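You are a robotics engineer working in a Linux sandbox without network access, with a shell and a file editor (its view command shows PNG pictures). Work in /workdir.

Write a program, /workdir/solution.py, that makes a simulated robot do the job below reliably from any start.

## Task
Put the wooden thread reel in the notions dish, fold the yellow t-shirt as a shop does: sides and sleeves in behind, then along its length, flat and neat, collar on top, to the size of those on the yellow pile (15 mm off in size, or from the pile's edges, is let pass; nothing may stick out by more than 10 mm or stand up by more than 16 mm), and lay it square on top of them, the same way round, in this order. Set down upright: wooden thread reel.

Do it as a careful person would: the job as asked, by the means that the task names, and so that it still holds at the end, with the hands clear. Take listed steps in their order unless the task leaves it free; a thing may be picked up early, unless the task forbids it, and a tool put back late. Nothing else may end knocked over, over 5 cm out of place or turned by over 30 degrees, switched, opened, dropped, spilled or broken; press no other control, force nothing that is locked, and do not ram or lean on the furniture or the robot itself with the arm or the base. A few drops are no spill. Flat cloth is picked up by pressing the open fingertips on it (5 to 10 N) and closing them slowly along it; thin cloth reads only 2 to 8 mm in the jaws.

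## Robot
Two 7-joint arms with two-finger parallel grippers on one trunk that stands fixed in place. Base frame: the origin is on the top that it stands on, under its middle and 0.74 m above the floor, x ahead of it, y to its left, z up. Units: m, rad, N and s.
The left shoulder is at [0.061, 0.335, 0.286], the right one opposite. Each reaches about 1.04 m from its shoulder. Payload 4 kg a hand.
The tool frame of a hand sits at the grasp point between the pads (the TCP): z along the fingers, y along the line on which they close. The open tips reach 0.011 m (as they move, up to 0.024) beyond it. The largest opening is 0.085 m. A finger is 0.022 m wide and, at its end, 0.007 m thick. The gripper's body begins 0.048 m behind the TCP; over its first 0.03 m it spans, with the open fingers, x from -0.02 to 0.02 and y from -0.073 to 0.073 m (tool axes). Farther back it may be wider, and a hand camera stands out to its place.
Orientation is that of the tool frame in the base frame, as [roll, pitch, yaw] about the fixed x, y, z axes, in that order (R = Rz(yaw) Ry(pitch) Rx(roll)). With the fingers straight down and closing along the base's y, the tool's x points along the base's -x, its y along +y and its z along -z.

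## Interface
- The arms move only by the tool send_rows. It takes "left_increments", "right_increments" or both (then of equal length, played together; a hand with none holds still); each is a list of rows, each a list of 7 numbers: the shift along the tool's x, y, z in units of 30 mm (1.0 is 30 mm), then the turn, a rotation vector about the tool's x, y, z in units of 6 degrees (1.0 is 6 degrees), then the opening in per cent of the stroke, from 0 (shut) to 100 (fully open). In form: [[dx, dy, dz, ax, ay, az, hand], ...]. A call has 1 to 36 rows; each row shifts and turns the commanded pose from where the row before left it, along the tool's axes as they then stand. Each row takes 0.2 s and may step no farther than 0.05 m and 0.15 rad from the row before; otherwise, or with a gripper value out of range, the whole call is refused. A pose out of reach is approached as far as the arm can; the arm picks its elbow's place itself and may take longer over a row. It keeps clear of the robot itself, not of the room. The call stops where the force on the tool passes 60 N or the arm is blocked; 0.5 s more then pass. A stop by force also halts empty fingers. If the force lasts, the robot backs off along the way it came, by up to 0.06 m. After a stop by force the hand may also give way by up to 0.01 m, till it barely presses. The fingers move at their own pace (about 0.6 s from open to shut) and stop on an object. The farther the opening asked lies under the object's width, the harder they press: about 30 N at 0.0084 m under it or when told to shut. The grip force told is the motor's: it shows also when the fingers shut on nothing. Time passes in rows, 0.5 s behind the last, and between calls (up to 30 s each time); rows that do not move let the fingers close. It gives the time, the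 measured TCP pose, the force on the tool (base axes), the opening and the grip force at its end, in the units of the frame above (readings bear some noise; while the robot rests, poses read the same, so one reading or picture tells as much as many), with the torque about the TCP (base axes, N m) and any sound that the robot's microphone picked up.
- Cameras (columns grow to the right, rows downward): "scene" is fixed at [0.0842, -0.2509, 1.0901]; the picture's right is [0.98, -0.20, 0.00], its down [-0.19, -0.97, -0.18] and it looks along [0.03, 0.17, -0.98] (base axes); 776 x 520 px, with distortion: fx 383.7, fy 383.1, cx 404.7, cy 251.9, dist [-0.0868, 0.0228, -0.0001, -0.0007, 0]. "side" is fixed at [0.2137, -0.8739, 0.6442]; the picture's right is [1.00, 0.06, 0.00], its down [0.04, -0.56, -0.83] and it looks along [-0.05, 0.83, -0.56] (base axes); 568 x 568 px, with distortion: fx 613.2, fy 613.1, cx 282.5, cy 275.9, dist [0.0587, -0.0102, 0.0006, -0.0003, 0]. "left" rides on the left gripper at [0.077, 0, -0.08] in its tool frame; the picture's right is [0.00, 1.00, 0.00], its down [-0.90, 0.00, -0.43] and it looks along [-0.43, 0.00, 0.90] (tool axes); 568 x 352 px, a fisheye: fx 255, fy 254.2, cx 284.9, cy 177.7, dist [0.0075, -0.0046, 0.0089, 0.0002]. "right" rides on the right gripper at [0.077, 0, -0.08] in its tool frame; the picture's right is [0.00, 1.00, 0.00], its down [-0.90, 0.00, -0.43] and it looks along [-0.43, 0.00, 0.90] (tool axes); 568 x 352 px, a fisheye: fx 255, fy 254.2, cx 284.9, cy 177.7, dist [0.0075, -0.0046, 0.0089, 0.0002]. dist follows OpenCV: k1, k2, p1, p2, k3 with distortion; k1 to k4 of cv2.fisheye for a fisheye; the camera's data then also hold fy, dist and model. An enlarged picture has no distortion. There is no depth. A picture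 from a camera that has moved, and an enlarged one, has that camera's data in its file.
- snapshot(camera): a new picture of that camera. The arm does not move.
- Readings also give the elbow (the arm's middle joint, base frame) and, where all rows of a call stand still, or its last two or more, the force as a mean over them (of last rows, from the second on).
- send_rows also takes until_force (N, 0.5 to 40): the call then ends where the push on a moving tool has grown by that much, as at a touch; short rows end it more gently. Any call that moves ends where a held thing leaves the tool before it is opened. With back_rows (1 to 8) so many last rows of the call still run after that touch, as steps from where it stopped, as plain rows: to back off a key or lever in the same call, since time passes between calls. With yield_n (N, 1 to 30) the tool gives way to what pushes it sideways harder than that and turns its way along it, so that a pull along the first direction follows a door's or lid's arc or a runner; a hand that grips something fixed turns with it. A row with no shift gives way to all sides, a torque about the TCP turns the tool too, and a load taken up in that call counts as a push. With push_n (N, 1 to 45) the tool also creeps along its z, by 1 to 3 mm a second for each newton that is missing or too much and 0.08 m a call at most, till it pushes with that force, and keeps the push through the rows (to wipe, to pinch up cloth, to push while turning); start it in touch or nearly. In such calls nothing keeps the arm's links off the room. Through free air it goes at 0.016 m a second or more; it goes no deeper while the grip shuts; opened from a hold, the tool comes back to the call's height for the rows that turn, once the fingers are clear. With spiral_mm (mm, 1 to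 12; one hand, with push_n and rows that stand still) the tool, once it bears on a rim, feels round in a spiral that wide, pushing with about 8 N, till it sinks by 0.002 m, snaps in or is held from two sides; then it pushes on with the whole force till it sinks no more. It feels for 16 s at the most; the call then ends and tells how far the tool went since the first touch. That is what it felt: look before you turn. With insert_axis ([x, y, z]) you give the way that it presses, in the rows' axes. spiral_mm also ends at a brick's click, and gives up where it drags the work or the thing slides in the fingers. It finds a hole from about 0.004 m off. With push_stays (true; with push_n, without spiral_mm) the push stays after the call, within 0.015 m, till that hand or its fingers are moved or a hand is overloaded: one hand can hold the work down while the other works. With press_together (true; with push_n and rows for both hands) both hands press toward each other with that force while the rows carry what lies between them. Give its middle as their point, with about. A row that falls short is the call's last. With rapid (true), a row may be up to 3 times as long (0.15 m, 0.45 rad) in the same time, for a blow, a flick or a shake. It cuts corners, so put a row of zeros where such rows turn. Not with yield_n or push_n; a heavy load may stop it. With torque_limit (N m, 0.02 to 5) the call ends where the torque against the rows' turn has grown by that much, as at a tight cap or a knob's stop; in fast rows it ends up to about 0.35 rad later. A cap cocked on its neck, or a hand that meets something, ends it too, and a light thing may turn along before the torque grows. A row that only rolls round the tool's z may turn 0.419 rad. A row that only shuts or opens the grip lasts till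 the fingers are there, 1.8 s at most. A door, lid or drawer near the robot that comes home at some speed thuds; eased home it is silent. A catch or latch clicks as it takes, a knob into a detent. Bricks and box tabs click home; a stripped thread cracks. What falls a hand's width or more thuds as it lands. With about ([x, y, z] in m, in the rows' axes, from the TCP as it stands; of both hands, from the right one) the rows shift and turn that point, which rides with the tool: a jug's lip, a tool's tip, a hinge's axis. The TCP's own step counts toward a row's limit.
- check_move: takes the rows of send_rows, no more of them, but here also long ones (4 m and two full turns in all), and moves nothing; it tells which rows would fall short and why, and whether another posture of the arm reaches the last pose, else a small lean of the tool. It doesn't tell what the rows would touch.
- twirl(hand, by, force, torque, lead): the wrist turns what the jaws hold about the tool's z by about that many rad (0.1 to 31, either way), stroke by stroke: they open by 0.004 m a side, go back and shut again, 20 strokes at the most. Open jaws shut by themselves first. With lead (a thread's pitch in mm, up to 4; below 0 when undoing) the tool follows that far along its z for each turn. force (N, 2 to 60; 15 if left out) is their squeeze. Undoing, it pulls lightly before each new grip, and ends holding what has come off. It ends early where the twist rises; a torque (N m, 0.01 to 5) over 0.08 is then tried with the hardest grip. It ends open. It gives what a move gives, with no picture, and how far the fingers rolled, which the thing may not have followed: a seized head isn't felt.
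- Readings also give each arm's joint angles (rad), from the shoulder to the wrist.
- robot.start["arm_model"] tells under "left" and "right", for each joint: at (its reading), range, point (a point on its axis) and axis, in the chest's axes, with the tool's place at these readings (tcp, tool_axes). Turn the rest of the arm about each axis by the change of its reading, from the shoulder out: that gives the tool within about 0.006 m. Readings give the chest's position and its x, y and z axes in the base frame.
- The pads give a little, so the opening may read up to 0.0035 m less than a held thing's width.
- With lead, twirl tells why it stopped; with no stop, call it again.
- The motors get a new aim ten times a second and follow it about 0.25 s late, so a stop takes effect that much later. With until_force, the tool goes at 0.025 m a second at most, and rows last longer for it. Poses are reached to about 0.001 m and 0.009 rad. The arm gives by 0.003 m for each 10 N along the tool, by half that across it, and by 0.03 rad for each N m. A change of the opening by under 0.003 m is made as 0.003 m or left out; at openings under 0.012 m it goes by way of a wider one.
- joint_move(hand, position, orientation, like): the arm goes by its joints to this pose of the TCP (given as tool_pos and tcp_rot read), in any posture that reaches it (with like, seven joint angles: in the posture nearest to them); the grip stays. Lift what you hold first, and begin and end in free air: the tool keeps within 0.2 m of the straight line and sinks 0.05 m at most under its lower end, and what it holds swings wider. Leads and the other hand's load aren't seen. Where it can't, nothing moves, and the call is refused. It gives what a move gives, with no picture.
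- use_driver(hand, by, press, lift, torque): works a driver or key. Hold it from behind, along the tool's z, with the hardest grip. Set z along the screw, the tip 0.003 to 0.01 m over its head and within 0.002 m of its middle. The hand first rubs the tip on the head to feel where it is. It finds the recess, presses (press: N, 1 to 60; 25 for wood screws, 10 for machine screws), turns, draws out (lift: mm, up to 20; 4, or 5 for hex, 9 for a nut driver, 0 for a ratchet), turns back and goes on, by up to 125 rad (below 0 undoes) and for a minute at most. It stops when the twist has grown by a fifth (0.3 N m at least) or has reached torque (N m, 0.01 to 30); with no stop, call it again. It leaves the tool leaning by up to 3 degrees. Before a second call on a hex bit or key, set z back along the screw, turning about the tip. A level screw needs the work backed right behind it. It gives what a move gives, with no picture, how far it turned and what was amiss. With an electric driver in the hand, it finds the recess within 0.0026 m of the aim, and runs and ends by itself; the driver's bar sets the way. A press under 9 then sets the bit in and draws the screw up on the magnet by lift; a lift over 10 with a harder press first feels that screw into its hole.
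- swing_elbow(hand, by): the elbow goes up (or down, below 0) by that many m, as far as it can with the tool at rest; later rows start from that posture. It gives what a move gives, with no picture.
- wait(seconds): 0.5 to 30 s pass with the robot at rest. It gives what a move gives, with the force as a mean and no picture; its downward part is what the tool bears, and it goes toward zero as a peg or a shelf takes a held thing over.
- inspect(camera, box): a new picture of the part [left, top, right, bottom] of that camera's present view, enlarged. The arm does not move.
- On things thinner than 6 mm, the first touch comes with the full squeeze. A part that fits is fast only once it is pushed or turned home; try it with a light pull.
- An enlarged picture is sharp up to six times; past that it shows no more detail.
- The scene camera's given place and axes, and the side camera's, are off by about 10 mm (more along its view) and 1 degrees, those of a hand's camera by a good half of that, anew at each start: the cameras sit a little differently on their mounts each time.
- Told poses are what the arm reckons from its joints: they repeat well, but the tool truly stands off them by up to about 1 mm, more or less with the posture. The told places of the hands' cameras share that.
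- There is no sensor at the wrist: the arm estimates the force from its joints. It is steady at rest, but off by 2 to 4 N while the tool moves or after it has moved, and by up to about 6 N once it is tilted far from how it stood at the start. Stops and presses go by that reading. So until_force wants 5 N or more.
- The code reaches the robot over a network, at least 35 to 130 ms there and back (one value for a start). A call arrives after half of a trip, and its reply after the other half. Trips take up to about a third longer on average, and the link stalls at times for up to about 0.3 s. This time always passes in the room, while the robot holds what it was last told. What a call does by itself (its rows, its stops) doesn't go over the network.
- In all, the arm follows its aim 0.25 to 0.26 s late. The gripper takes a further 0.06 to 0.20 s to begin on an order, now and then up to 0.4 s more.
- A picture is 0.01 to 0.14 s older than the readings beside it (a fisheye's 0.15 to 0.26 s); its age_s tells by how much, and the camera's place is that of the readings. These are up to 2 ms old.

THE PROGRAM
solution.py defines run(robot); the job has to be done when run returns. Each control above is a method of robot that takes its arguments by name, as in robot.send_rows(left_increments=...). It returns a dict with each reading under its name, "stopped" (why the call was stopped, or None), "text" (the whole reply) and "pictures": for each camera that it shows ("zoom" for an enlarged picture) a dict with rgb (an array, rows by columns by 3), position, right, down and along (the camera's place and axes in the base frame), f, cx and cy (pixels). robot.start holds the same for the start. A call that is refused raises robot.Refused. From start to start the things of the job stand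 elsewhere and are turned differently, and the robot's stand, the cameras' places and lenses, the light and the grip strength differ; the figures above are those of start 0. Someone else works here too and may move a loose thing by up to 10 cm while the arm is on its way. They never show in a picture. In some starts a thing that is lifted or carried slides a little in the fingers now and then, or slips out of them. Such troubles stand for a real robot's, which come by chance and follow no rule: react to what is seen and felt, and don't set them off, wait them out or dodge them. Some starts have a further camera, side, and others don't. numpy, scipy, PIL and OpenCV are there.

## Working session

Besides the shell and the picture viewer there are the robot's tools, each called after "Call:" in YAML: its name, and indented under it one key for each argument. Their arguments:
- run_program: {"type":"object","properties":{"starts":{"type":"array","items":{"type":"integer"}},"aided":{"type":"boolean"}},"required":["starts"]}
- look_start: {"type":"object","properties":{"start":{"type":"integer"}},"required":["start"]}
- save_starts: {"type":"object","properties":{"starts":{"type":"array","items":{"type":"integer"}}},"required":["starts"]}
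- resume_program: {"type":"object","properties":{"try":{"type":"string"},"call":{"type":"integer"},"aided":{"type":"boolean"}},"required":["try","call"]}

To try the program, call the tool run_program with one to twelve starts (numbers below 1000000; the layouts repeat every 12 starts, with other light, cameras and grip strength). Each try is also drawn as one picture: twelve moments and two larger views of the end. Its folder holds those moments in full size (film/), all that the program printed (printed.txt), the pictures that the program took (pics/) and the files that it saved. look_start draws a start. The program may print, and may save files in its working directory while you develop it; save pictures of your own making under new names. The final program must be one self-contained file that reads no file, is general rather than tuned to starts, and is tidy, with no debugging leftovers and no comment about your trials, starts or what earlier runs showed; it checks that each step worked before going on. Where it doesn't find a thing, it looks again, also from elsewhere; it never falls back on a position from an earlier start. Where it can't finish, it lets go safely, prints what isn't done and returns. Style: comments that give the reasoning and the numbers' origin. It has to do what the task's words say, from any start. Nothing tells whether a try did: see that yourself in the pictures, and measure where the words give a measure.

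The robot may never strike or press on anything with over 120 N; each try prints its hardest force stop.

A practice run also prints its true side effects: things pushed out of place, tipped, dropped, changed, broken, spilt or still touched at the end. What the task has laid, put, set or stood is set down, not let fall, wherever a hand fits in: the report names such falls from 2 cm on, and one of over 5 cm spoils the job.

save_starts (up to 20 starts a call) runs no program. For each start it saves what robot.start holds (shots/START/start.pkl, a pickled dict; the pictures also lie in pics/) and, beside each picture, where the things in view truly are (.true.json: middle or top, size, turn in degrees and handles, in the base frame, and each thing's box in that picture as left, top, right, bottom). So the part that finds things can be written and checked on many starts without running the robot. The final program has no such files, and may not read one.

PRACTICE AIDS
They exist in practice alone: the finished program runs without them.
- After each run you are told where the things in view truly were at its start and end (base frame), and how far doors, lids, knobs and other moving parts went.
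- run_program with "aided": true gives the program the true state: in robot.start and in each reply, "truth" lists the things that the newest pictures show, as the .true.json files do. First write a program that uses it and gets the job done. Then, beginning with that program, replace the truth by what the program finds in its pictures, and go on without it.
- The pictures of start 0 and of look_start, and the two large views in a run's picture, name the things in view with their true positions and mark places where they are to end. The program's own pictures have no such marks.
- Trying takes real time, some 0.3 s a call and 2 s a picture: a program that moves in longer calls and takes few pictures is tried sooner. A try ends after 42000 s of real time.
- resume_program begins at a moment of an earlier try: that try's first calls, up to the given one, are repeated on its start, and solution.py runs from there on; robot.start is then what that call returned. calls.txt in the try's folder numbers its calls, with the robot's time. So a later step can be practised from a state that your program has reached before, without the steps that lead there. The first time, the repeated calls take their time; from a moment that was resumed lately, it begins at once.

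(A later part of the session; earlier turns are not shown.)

View /workdir/pics/a.png

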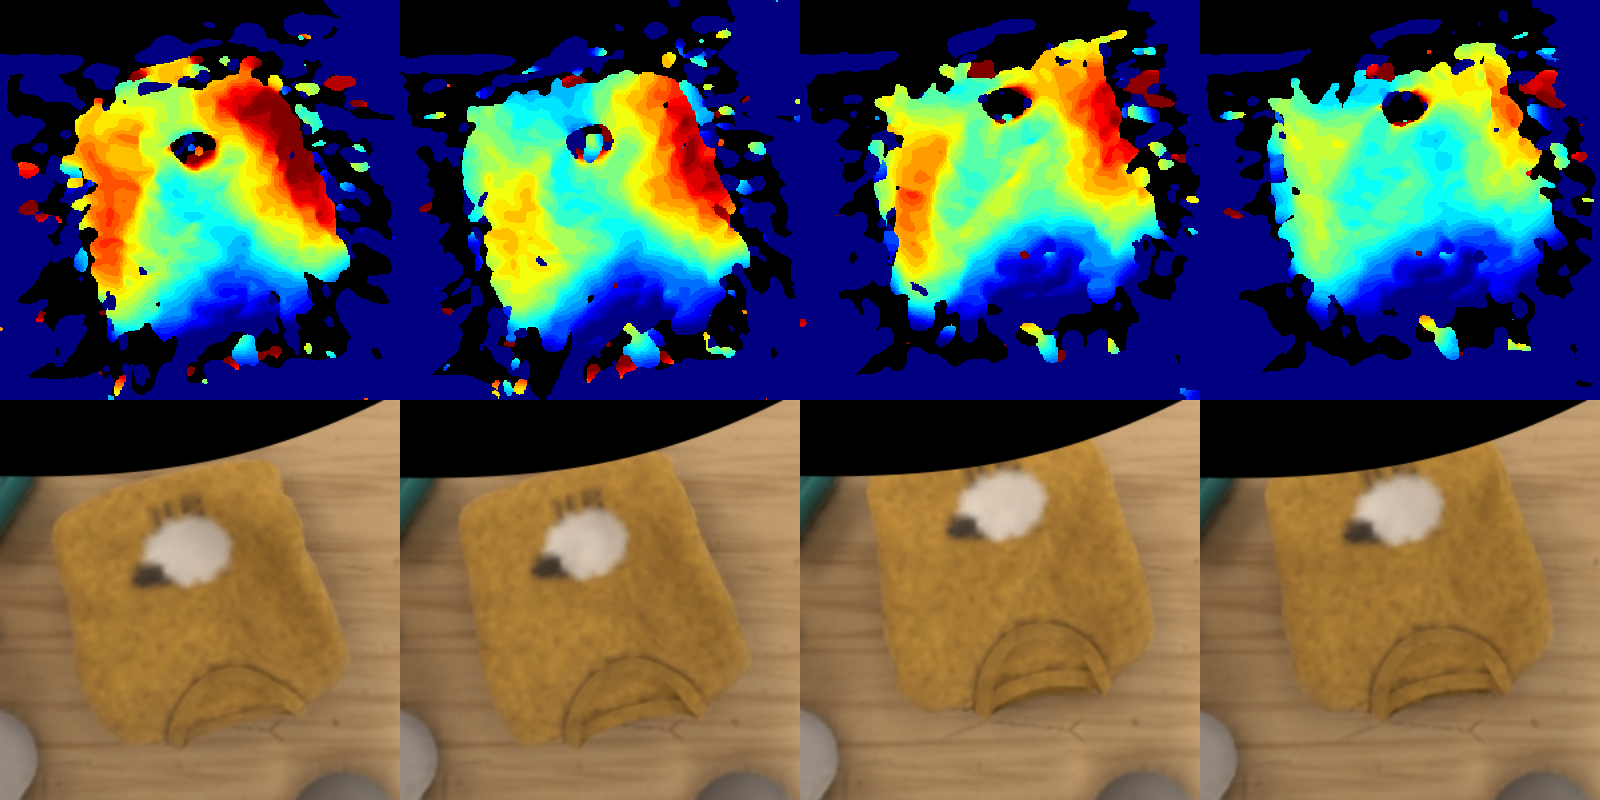

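```bash
cd /workdir; ls; ls src dev runs | head -150; wc -l src/*
```

```text
__pycache__
dev
pics
runs
shots
solution.py
src
start0
dev:
build.sh
cam.py
dry.py
dryr.py
e1.py
e10.py
e11.py
e12.py
e13.py
e14.py
e15.py
e16.py
e17.py
e18.py
e19.py
e2.py
e20.py
e21.py
e22.py
e23.py
e24.py
e3.py
e4.py
e5.py
e6.py
e7.py
e8.py
e9.py
endv.py
height.py
kin.py
last.sh
lib0.py
mont.py
off.py
rows.py
rows2.py
see.sh
see2.sh
top.py
x_common.py
x_fold.py
x_hem.py
x_t.py
x_tr.py
zooms.py

runs:
002_start0
003_start0
004_start0
005_start0
005_start1
005_start2
005_start4
006_start0
006_start1
006_start10
006_start11
006_start2
006_start3
006_start4
006_start5
006_start6
006_start7
006_start8
006_start9
007_start9
008_start9
009_start9
010_start9
011_start9
012_start9
013_start9
014_start9
015_start0
015_start3
015_start5
015_start9
016_start5
017_start5
018_start5
019_start5
020_start5
021_start5
022_start0
022_start1
022_start11
022_start2
022_start4
022_start6
022_start7
022_start9
023_start5
024_start2
025_start2
026_start2
027_start2
028_start2

src:
a_head.py
b_motion.py
c_vision.py
d_shirt.py
e_scene.py
g_fold.py
z_log.py
   31 src/a_head.py
  186 src/b_motion.py
   97 src/c_vision.py
  108 src/d_shirt.py
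   31 src/e_scene.py
  422 src/g_fold.py
   38 src/z_log.py
  913 total
```

```bash
cd /workdir; cat src/a_head.py src/b_motion.py src/c_vision.py
```

```text
import numpy as np
import cv2
from scipy.optimize import least_squares
from scipy.spatial.transform import Rotation

UP = np.array([0.0, 0.0, 1.0])


class GiveUp(Exception):
    """The job cannot be finished; the text says what is missing."""


def unit(v):
    v = np.asarray(v, float)
    return v / max(np.linalg.norm(v), 1e-12)


def ray(angle):
    return np.array([np.cos(angle), np.sin(angle)])


def bearing(v):
    return float(np.arctan2(v[1], v[0]))


def wrap(angle, period=2 * np.pi):
    return (angle + period / 2) % period - period / 2


def at(xy, z):
    return np.array([xy[0], xy[1], z], float)


# --------------------------------------------------------------------------------------------
# Moving the arms
# --------------------------------------------------------------------------------------------

ROW_TIME, ROW_SHIFT, ROW_TURN, CALL_ROWS = 0.2, 0.045, 0.14, 36   # just inside send_rows' limits
STROKE = 0.085
TIPS = 0.0235       # the shut fingertips stand this far beyond the TCP; aims are for that point


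def tip_reach(gap):
    """How far the fingertips stand beyond the TCP: they swing on 57 mm links, which gives the
    stated 11 mm when open and 24 mm when shut."""
    swing = gap / 2 / 0.0572 - 0.09
    return 0.011 + 0.0572 * (np.sqrt(1 - swing ** 2) - 0.758)


class Aim:
    """Where a hand is to go; what is left out stays as it is.

    heading: the side of the tool on which its camera sits (the jaws close across that way).
    lean: how the fingertips lean out of the vertical, a level vector as long as the angle."""

    def __init__(self, pos=None, heading=None, gap=None, lean=None):
        self.pos, self.heading, self.gap, self.lean = pos, heading, gap, lean

    def after(self, old):
        return Aim(*[o if n is None else np.array(n, float) for n, o in (
            (self.pos, old.pos), (self.heading, old.heading), (self.gap, old.gap), (self.lean, old.lean))])

    def toward(self, new, f):
        return Aim(*[o + (n - o) * f for n, o in (
            (new.pos, self.pos), (new.heading, self.heading), (new.gap, self.gap), (new.lean, self.lean))])


class Hand:
    """One arm, kept with its elbow up in the upright plane through shoulder and wrist."""

    def __init__(self, name, start):
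        self.name, self.side = name, 1 if name == "left" else -1
        self.shoulder = np.array([0.06, 0.335 * self.side, 0.286])
        self.upper, self.fore, self.wrist = 0.421, 0.314, 0.309 + TIPS
        self.least_q2 = 0.08 if name == "left" else -0.45     # a wall stands close behind the left elbow
        self.aim = None                 # the last Aim in full
        self.pos = self.rot = None      # the pose that the next row starts from

    def fold(self, pos, along):
        """Joints 2, 4 and 6 and the wrist's bearing, for tool axes `along` (n x 3)."""
        w = pos - self.wrist * along - self.shoulder
        out, span = np.hypot(w[:, 0], w[:, 1]), np.linalg.norm(w, axis=1)
        a, b = self.upper, self.fore
        d = np.clip(span, a - b + 1e-3, a + b - 1e-3)
        q4 = np.pi - np.arccos((a * a + b * b - d * d) / (2 * a * b))
        q2 = np.arctan2(out, w[:, 2]) - np.arccos((a * a + d * d - b * b) / (2 * a * d))
        az = np.arctan2(w[:, 1], w[:, 0])
        s = np.sin(q2 + q4)
        forearm = np.stack([s * np.cos(az), s * np.sin(az), np.cos(q2 + q4)], 1)
        q6 = np.arccos(np.clip((forearm * along).sum(1), -1, 1))
        return q2, q4, q6, az, span

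    def strain(self, pos, leans):
        """How far (m) each lean leaves the arm outside its range: the elbow (2.53 rad at most) needs
        the wrist 0.26 m off, the arm ends at 0.735 m, and the wrist bends by 2.04 rad at most."""
        angle = np.linalg.norm(leans, axis=1)
        along = np.column_stack([leans * np.sinc(angle / np.pi)[:, None], -np.cos(angle)])
        q2, _, q6, _, span = self.fold(pos, along)
        return np.maximum.reduce([0.26 - span, span - 0.715, (q6 - 1.92) * 0.3, (self.least_q2 - q2) * 0.3, 0 * span])

    def rotation(self, aim):
        """The tool's axes for an aim, leaning toward or from the shoulder no more than it has to."""
        extra = np.radians(np.arange(-50.0, 80.0, 0.25))
        leans = aim.lean + extra[:, None] * unit((aim.pos - self.shoulder)[:2])
        lx, ly = leans[np.argmin(self.strain(aim.pos, leans) * 1e3 + np.abs(extra))]
        c, s = ray(aim.heading)
        return Rotation.from_rotvec([ly, -lx, 0]).as_matrix() @ np.array([[c, s, 0], [s, -c, 0], [0, 0, -1]])

    def level_grip(self, pos, heading):
        """An aim whose jaws close level, so that both fingertips bear: it may lean only along its
        heading, which therefore swerves where the reach asks for it."""
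        angles = np.radians(np.arange(-40.0, 40.5, 1.0))
        best = None
        for swerve in np.radians(np.arange(-90, 90, 5)):
            leans = angles[:, None] * ray(heading + swerve)
            cost = self.strain(pos, leans) * 1e3 + np.abs(angles) + 2 * abs(swerve)
            if best is None or cost.min() < best[0]:
                best = cost.min(), Aim(pos, heading + swerve, None, leans[cost.argmin()])
        return best[1]

    def posture(self, aim):
        rot = self.rotation(aim)
        q2, q4, q6, az, _ = (float(v[0]) for v in self.fold(aim.pos, rot[None, :, 2]))
        return [-self.side * az, q2, 0.0, q4, 0.0, q6, -self.side * float(wrap(aim.heading - az))]

    def heading_for(self, pos, closing):
        """Of the two headings that close the jaws along this bearing, the one farther from the
        last joint's stop (which lies where the camera faces the arm's own base)."""
        az = bearing(pos[:2] - self.shoulder[:2])
        return az + wrap(closing + np.pi / 2 - az, np.pi)


class Arms:
    def __init__(self, robot):
        self.robot, self.reply = robot, robot.start
        self.left, self.right = Hand("left", robot.start), Hand("right", robot.start)
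        for hand in (self.left, self.right):
            hand.pos, hand.rot = self.measured(hand)
            hand.aim = Aim(hand.pos, bearing(hand.rot[:, 0]), self.gap(hand), np.zeros(2))

    def measured(self, hand):
        """Where the fingertips are, and the tool's axes."""
        rot = Rotation.from_euler("xyz", self.reply[hand.name + "_tcp_rot"]).as_matrix()
        return np.array(self.reply[hand.name + "_tool_pos"], float) + TIPS * rot[:, 2], rot

    def gap(self, hand):
        return float(np.clip(self.reply[hand.name + "_finger_gap"], 0, STROKE))

    def force(self, hand):
        return np.array(self.reply[hand.name + "_force"], float)

    def jump(self, hand, aim):
        """Go to an aim by the joints, into the standard posture."""
        aim = aim.after(hand.aim)
        rot = hand.rotation(aim)
        self.reply = self.robot.joint_move(
            hand=hand.name, position=[float(v) for v in aim.pos - TIPS * rot[:, 2]], like=hand.posture(aim),
            orientation=[float(v) for v in Rotation.from_matrix(rot).as_euler("xyz")])
        hand.pos, hand.rot = self.measured(hand)
        hand.aim = aim
        LOG.reply(self, 'jump', [hand])  #DEV

    def settle(self, hand):
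        """The elbow wanders in the course of many rows; bring it back before it gets in the way."""
        if np.abs(np.subtract(self.reply[hand.name + "_joint angles"], hand.posture(hand.aim))).max() > 0.35:
            self.jump(hand, Aim())

    def go(self, *legs, **options):
        """Play legs one after another. A leg is a dict of hands and their aims, with "speed"
        (m/s) or "time" (s) if it is to be slower than the rows allow. True if all hands arrived."""
        hands = [h for h in (self.left, self.right) if any(h in leg for leg in legs)]
        aims = {h: h.aim for h in hands}
        poses = {h: (h.pos, h.rot) for h in hands}
        rows = {h: [] for h in hands}
        haste = 2 if options.get("rapid") else 1
        for leg in legs:
            ends = {h: leg.get(h, Aim()).after(aims[h]) for h in hands}
            longest = max(np.linalg.norm(ends[h].pos - aims[h].pos) for h in hands)
            step = min(ROW_SHIFT * haste, leg.get("speed", 1.0) * ROW_TIME)
            count = max(1, int(np.ceil(longest / step - 1e-6)), round(leg.get("time", 0) / ROW_TIME))
            for i in range(1, count + 1):
                mids = {h: aims[h].toward(ends[h], i / count) for h in hands}
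                turns = {h: Rotation.from_matrix(poses[h][1].T @ h.rotation(mids[h])).as_rotvec() for h in hands}
                shifts = {h: mids[h].pos - poses[h][0] for h in hands}
                parts = int(np.ceil(max(max(np.linalg.norm(turns[h]) / ROW_TURN,
                                            np.linalg.norm(shifts[h]) / (ROW_SHIFT + 0.001), 1) for h in hands) / haste))
                for h in hands:
                    pos, rot = poses[h]
                    for _ in range(parts):
                        turned = rot @ Rotation.from_rotvec(turns[h] / parts).as_matrix()
                        shift = shifts[h] / parts - TIPS * (turned[:, 2] - rot[:, 2])
                        rows[h].append([float(v) for v in (*(rot.T @ shift / 0.03),
                                                           *(turns[h] / parts / np.radians(6)),
                                                           np.clip(mids[h].gap / STROKE * 100, 0, 100))])
                        rot = turned
                    poses[h] = mids[h].pos, rot
            aims = ends
        total = len(rows[hands[0]])
        for first in range(0, total, CALL_ROWS):
            self.reply = self.robot.send_rows(
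                **{h.name + "_increments": rows[h][first:first + CALL_ROWS] for h in hands}, **options)
            if self.reply["stopped"]:
                break
        arrived = not self.reply["stopped"]
        for h in hands:
            h.aim, (h.pos, h.rot) = aims[h], poses[h]
            pos, rot = self.measured(h)
            # Pressed on something, the tool stands off its order by 0.3 mm for each newton.
            push = self.force(h) @ rot[:, 2]
            order = pos - rot[:, 2] * push * 0.0003 if push < -4 else pos
            off = np.linalg.norm(order - h.pos)
            arrived &= off < 0.012
            if off > 0.002 or Rotation.from_matrix(rot.T @ h.rot).magnitude() > 0.02 or "until_force" in options:
                h.pos, h.rot = order, rot
                h.aim = Aim(order).after(h.aim)
        LOG.reply(self, f'go {total} rows {options} arrived={arrived}', hands)  #DEV
        return arrived


# --------------------------------------------------------------------------------------------
# Seeing
# --------------------------------------------------------------------------------------------

class Picture:
    """A camera's picture with its geometry."""

    def __init__(self, data):
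        self.rgb = np.ascontiguousarray(data["rgb"])
        self.place = np.array(data["position"], float)
        self.axes = np.array([data["right"], data["down"], data["along"]], float)
        self.focal = np.array([data["f"], data.get("fy", data["f"])], float)
        self.centre = np.array([data["cx"], data["cy"]], float)
        self.dist, self.fisheye = data.get("dist"), data.get("model") == "fisheye"

    def project(self, points):
        c = (np.asarray(points, float) - self.place) @ self.axes.T
        xy = c[..., :2] / np.maximum(c[..., 2:], 1e-4)
        if self.dist is not None:
            k, r2 = self.dist, (xy ** 2).sum(-1, keepdims=True)
            if self.fisheye:
                r = np.sqrt(r2) + 1e-12
                t = np.arctan(r)
                t2 = t * t
                xy = xy * t * (1 + t2 * (k[0] + t2 * (k[1] + t2 * (k[2] + t2 * k[3])))) / r
            else:
                r2 = np.minimum(r2, 3.0)
                tangential = np.array([k[3], k[2]])
                xy = xy * (1 + r2 * (k[0] + r2 * (k[1] + r2 * k[4])) + 2 * (xy @ tangential)[..., None]) + r2 * tangential
        return xy * self.focal + self.centre

    def rays(self, pixels):
        xy = (np.asarray(pixels, float).reshape(-1, 1, 2) - self.centre) / self.focal
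        if self.dist is not None:
            undo = cv2.fisheye.undistortPoints if self.fisheye else cv2.undistortPoints
            xy = undo(xy, np.eye(3), np.array(self.dist, float))
        d = np.column_stack([xy.reshape(-1, 2), np.ones(len(xy))]) @ self.axes
        return d / np.linalg.norm(d, axis=1, keepdims=True)

    def on_level(self, pixels, z):
        d = self.rays(pixels)
        return (self.place + d * ((z - self.place[2]) / d[:, 2:]))[:, :2]


class Plan:
    """A picture laid out on a level plane: rows run along x, columns along y."""

    def __init__(self, picture, low, high, z, res):
        self.low, self.res, self.z, self.picture = np.array(low, float), res, z, picture
        self.x, self.y = np.meshgrid(np.arange(low[0], high[0], res), np.arange(low[1], high[1], res), indexing="ij")
        self.map = picture.project(np.stack([self.x, self.y, np.full_like(self.x, z)], -1)).astype(np.float32)
        self.rgb = self.warp(picture.rgb)

    def warp(self, image):
        return cv2.remap(image, self.map[..., 0], self.map[..., 1], cv2.INTER_LINEAR)

    def points(self, mask):
        return np.column_stack([self.x[mask], self.y[mask]])

    def pixel(self, xy):
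        """Column and row of base points."""
        return ((np.asarray(xy)[..., :2] - self.low) / self.res)[..., ::-1]


def yellowness(rgb):
    """log(green / blue): it hardly changes with shade. Wood gives 0.3 to 0.45, the cloth twice that."""
    smooth = cv2.GaussianBlur(rgb.astype(np.float32), (0, 0), 0.7)
    return np.log((smooth[..., 1] + 6) / (smooth[..., 2] + 6))


def cloth_level(plan):
    """The yellowness half way between the table's and the cloth's in this picture."""
    values = yellowness(plan.rgb)[(plan.x > 0.06) & (plan.x < 0.40) & (plan.rgb[..., 0] > 70)]
    values = values[values > 0.15]
    level = 0.58
    for _ in range(4):
        wood, cloth = values[values < level], values[values >= level]
        if min(len(wood), len(cloth)) < 200:
            break
        level = (np.median(wood) + np.median(cloth)) / 2
    return level


def filled(mask):
    outlines, _ = cv2.findContours(mask.astype(np.uint8), cv2.RETR_EXTERNAL, cv2.CHAIN_APPROX_NONE)
    return cv2.drawContours(np.zeros(mask.shape, np.uint8), outlines, -1, 1, -1) > 0


def largest(mask):
    count, labels, stats, _ = cv2.connectedComponentsWithStats(mask.astype(np.uint8))
    return labels == 1 + np.argmax(stats[1:, 4]) if count > 1 else np.zeros(mask.shape, bool)


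def disc(radius):
    return cv2.getStructuringElement(cv2.MORPH_ELLIPSE, (2 * radius + 1, 2 * radius + 1))
```

```bash
cd /workdir; cat src/d_shirt.py src/e_scene.py src/z_log.py; cat dev/build.sh dev/x_t.py
```

```text
# --------------------------------------------------------------------------------------------
# The shirt's shape
# --------------------------------------------------------------------------------------------

# Half the outline of the shirt when it lies open (m): across from its middle, and up from the
# top of the collar. Neck, collar's end, shoulder, the sleeve's two corners, armpit, hem.
HALF_SHIRT = np.array([(0.0, -0.018), (0.03, -0.014), (0.052, 0.0), (0.127, -0.042), (0.228, -0.105),
                       (0.187, -0.175), (0.140, -0.160), (0.137, -0.390)])
SHIRT = np.vstack([HALF_SHIRT, HALF_SHIRT[:0:-1] * [-1, 1]])
SHIRT_MIDDLE = np.array([0.0, -0.19])


def left_of(v):
    return np.array([-v[1], v[0]])


def outside_by(polygon, points):
    """The distance of points from a polygon's outline, below zero inside."""
    a, edge = polygon, np.roll(polygon, -1, 0) - polygon
    d = points[:, None] - a
    f = np.clip((d * edge).sum(-1) / (edge ** 2).sum(-1), 0, 1)
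    distance = np.linalg.norm(d - f[..., None] * edge, axis=-1).min(1)
    spans = (d[..., 1] >= 0) != (d[..., 1] >= edge[:, 1])
    crossed = spans & ((d[..., 0] * edge[:, 1] - d[..., 1] * edge[:, 0]) * edge[:, 1] < 0)
    return np.where(crossed.sum(1) % 2 == 1, -distance, distance)


class Lie:
    """How the shirt lies, if it is open but for one straight fold: the place of the collar's top,
    the bearing from hem to collar, and the fold's line (its inward normal and offset)."""

    def __init__(self, values):
        self.values = np.array(values, float)
        self.origin, self.up = self.values[:2], ray(self.values[2])
        self.across = -left_of(self.up)
        self.normal, self.offset = ray(self.values[3]), self.values[4]
        self.match = 0.0

    def spread(self, own):
        """Where points of the shirt would lie without the fold."""
        return self.origin + np.asarray(own, float) @ np.array([self.across, self.up])

    def own(self, points):
        return (points - self.origin) @ np.array([self.across, self.up]).T

    def depth(self, points):
        return points @ self.normal - self.offset

    def mirrored(self, points):
        return points - 2 * self.depth(points)[..., None] * self.normal

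    def place(self, own):
        points = self.spread(own)
        return np.where(self.depth(points)[..., None] < 0, self.mirrored(points), points)

    def layers(self, points):
        """How far points lie outside the open part and outside the part folded over."""
        return outside_by(SHIRT, self.own(points)), outside_by(SHIRT, self.own(self.mirrored(points)))

    def outside(self, points):
        return np.maximum(np.minimum(*self.layers(points)), -self.depth(points))


def rough_lies(points, normal, offset):
    """The best pose on a 6 mm raster for a given fold line, by trying every turn and shift."""
    res, wide, deep = 0.006, 160, 84
    along = -left_of(normal)
    start = points.mean(0) @ along - wide / 2 * res
    cells = np.floor(np.column_stack([points @ along - start, points @ normal - offset]) / res).astype(int)
    seen = np.zeros((deep, wide), np.float32)
    seen[np.clip(cells[:, 1], 0, deep - 1), np.clip(cells[:, 0], 0, wide - 1)] = 1
    spectrum, area, best = np.fft.rfft(seen), seen.sum(), []
    for turn in np.radians(np.arange(0, 360, 6)):
        up = ray(turn)
        corners = (SHIRT - SHIRT_MIDDLE) @ np.array([-left_of(up), up]) / res + [wide / 2 - 0.5, deep + 41.5]
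        shape = cv2.fillPoly(np.zeros((2 * deep + 42, wide), np.uint8), [np.round(corners * 16).astype(np.int32)], 1, shift=4)
        shape = cv2.erode(shape, np.ones((2, 2), np.uint8)) > 0      # fillPoly draws half a cell too wide
        depths = np.arange(0, 42, 2)
        folded = np.array([shape[deep + 42 - k:2 * deep + 42 - k] | shape[42 - k:deep + 42 - k][::-1] for k in depths], np.float32)
        common = np.fft.irfft((np.conj(np.fft.rfft(folded)) * spectrum).sum(1), wide)
        match = common / (area + folded.sum((1, 2))[:, None] - common)
        k, shift = np.unravel_index(match.argmax(), match.shape)
        middle = along * (start + (shift + wide / 2) % wide * res) + normal * (offset + depths[k] * res)
        up = along * up[0] + normal * up[1]
        best.append((match.max(), [*(middle - up * SHIRT_MIDDLE[1]), bearing(up), bearing(normal), offset]))
    peaks = [b for i, b in enumerate(best) if b[0] >= max(best[i - 1][0], best[(i + 1) % len(best)][0])]
    return sorted(peaks, key=lambda b: -b[0])[:3]


def fit_lie(view):
    """The once folded shirt that covers the cloth in a view best. A fold shows as a long straight
    side of the outline's hull."""
    hull = cv2.approxPolyDP(cv2.convexHull(view.cloth.astype(np.float32)), 0.008, True)[:, 0].astype(float)
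    sides = np.roll(hull, -1, 0) - hull
    guesses = []
    for i in np.argsort(-np.linalg.norm(sides, axis=1))[:2]:
        normal = left_of(unit(sides[i]))
        normal *= np.sign((view.cloth.mean(0) - hull[i]) @ normal)
        guesses += rough_lies(view.cloth, normal, hull[i] @ normal)
    lies = []
    for _, guess in sorted(guesses, key=lambda g: -g[0])[:4]:
        lie = Lie(least_squares(lambda v: Lie(v).outside(view.outline), guess, loss="soft_l1", f_scale=0.003,
                                x_scale=[1, 1, 5, 5, 1], max_nfev=30).x)
        lie.match = view.overlap(lie.outside)
        lies.append(lie)
    return max(lies, key=lambda lie: lie.match)


# --------------------------------------------------------------------------------------------
# The things on the table
# --------------------------------------------------------------------------------------------

class Eyes:
    def __init__(self, robot, arms):
        self.robot, self.arms = robot, arms

    def take(self, hand):
        reply = self.robot.snapshot(camera=hand.name)
        LOG.seen(reply)  #DEV
        return Picture(reply["pictures"][hand.name])


class Pile:
    """The top shirt of the pile: its middle, the way from its fold to its collar, and its size."""
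    WIDTH, LENGTH, TOP = 0.18, 0.199, 0.041

    def __init__(self, middle, to_collar):
        self.middle, self.up = np.array(middle, float), unit(to_collar)
        self.across = -left_of(self.up)

    def rim(self, margin=0.0):
        signs = np.array([(1, 1), (-1, 1), (-1, -1), (1, -1)])
        corners = self.middle + signs * [self.WIDTH / 2 + margin, self.LENGTH / 2 + margin] @ np.array([self.across, self.up])
        return np.linspace(corners, np.roll(corners, -1, 0), 20, endpoint=False).reshape(-1, 2)

    def box(self, margin):
        return np.array([at(p, z) for p in self.rim(margin) for z in (0, self.TOP)])

import time as _t
class _Log:
    def __init__(s): s.t0=_t.time(); s.n=0; s.f=None
    def w(s,*a):
        with open('log.txt','a') as f: print(*a,file=f)
    def reply(s,A,what,hands):
        r=A.reply; s.w(f"[{r['clock']:.1f} r{_t.time()-s.t0:.0f}] {what} {r['stopped'] or ''}")
        for l in r['text'].split('\n'):
            if l.strip() and not l.startswith(('clock','left_','right_','chest','left joints allow','right joints allow')): s.w('    >>',l[:300])
        for h in hands:
            n=h.name; s.w(f"    {n[0].upper()} {np.round(r[n+'_tool_pos'],3).tolist()} F{r[n+'_force']} gap {r[n+'_finger_gap']*1000:.1f} gf {r[n+'_grasp_force']} q{np.round(r[n+'_joint angles'],2).tolist()}")
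    def truth(s,r,name='yellow t-shirt'):
        for t in (r.get('truth') or []):
            if t.get('name')==name: return t
    def img(s,name,im):
        s.n+=1; cv2.imwrite(f'd{s.n:02d}_{name}.jpg',np.ascontiguousarray(im[:,:,::-1]) if im.ndim==3 else im,[1,92])
LOG=_Log()
_W=(255,255,255)
_DENSE=np.vstack([np.linspace(a,b,20) for a,b in zip(SHIRT,np.roll(SHIRT,-1,0))])
def _seen(r):
    t=LOG.truth(r)
    if t: LOG.t=t; LOG.w('    T',t['own_corners'],'neck',t['neck'],'open',t['lies_open'],'top',t['top_z'],t['corners'])
def _draw(view,pts=(),lie=None):
    plan=view.plan; im=plan.rgb.copy()
    c,_=cv2.findContours(view.mask.astype(np.uint8),cv2.RETR_LIST,cv2.CHAIN_APPROX_NONE); cv2.drawContours(im,c,-1,(0,90,255),1)
    if lie is not None: cv2.polylines(im,[np.round(plan.pixel(lie.place(_DENSE))).astype(np.int32)],True,(255,0,255),1)
    marks=[(p,_W) for p in pts]
    if LOG.t: marks+=list(zip(LOG.t['own_corners']+[LOG.t['neck']],[(255,0,0),(255,0,255),(0,160,0),(0,255,255),(0,0,0)]))
    for p,col in marks: cv2.circle(im,tuple(int(round(v)) for v in plan.pixel(p)),3,col,1)
    return im[::-1,::-1]
def _view(view): LOG.img('v',_draw(view))
def _mark(view,aims,lie=None): LOG.n-=1; LOG.img('v',_draw(view,[a.pos for a in aims.values()],lie))
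def _step(t): LOG.steps.append(t[:60]); LOG.w('STEP',t)
def _side(T):
    if LOG.zoom: LOG.w('    T ZOOM'); LOG.seen(T.arms.robot.inspect(camera='side',box=[60,160,460,560]))
LOG.t=None; LOG.steps=[]; LOG.zoom=False
LOG.seen,LOG.view,LOG.mark,LOG.step,LOG.side=_seen,_view,_mark,_step,_side
#!/bin/bash
# build.sh experiment.py : library parts + log + experiment -> solution.py
cd /workdir; cat src/[a-y]_*.py src/z_log.py "$@" > solution.py; python3 -m py_compile solution.py && echo built
def tailor(robot,jump=False):
    A=Arms(robot)
    if jump:
        A.jump(A.left,Aim((0.42,0.15,0.28),0.0)); A.jump(A.right,Aim((0.30,-0.31,0.34),0.0))
    p=LOG.truth(robot.start,'folded yellow t-shirt') or LOG.truth(robot.snapshot(camera='scene'),'folded yellow t-shirt')
    return Tailor(A,Eyes(robot,A),Pile(p['centre'][:2],ray(np.radians(p['yaw']+90))))
def end_views(T):
    L,R=T.left,T.right; m=T.pile.middle
    T.arms.go({h:Aim(h.aim.pos+[0.03,0,0.08]) for h in (L,R)})
    T.arms.go({L:Aim((0.45,0.32,0.3),0.0,STROKE,UPRIGHT),R:Aim((m[0]+0.03,m[1]-0.03,0.27),0.0,STROKE,UPRIGHT)}); T.arms.settle(R)
    p=T.eyes.take(R); pl=Plan(p,m-0.17,m+0.17,0.06,0.0007); im=pl.rgb.copy()
    for g,c in ((0,(0,0,255)),): cv2.polylines(im,[np.round(pl.pixel(T.pile.rim(g)[:4])).astype(np.int32)],True,c,1)
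    cv2.imwrite('end0.jpg',im[::-1,::-1,::-1].copy())
    T.arms.go({R:Aim((m[0]+0.20,m[1]-0.10,0.12),0.0,STROKE,(-0.6,0.3))}); cv2.imwrite('end1.jpg',T.eyes.take(R).rgb[::-1,::-1,::-1].copy())
    t=LOG.t; print(t['top_z'],[np.round((np.array(c[:2])-m)@np.array([T.pile.across,T.pile.up]).T*1000).astype(int).tolist() for c in t['corners']])
```

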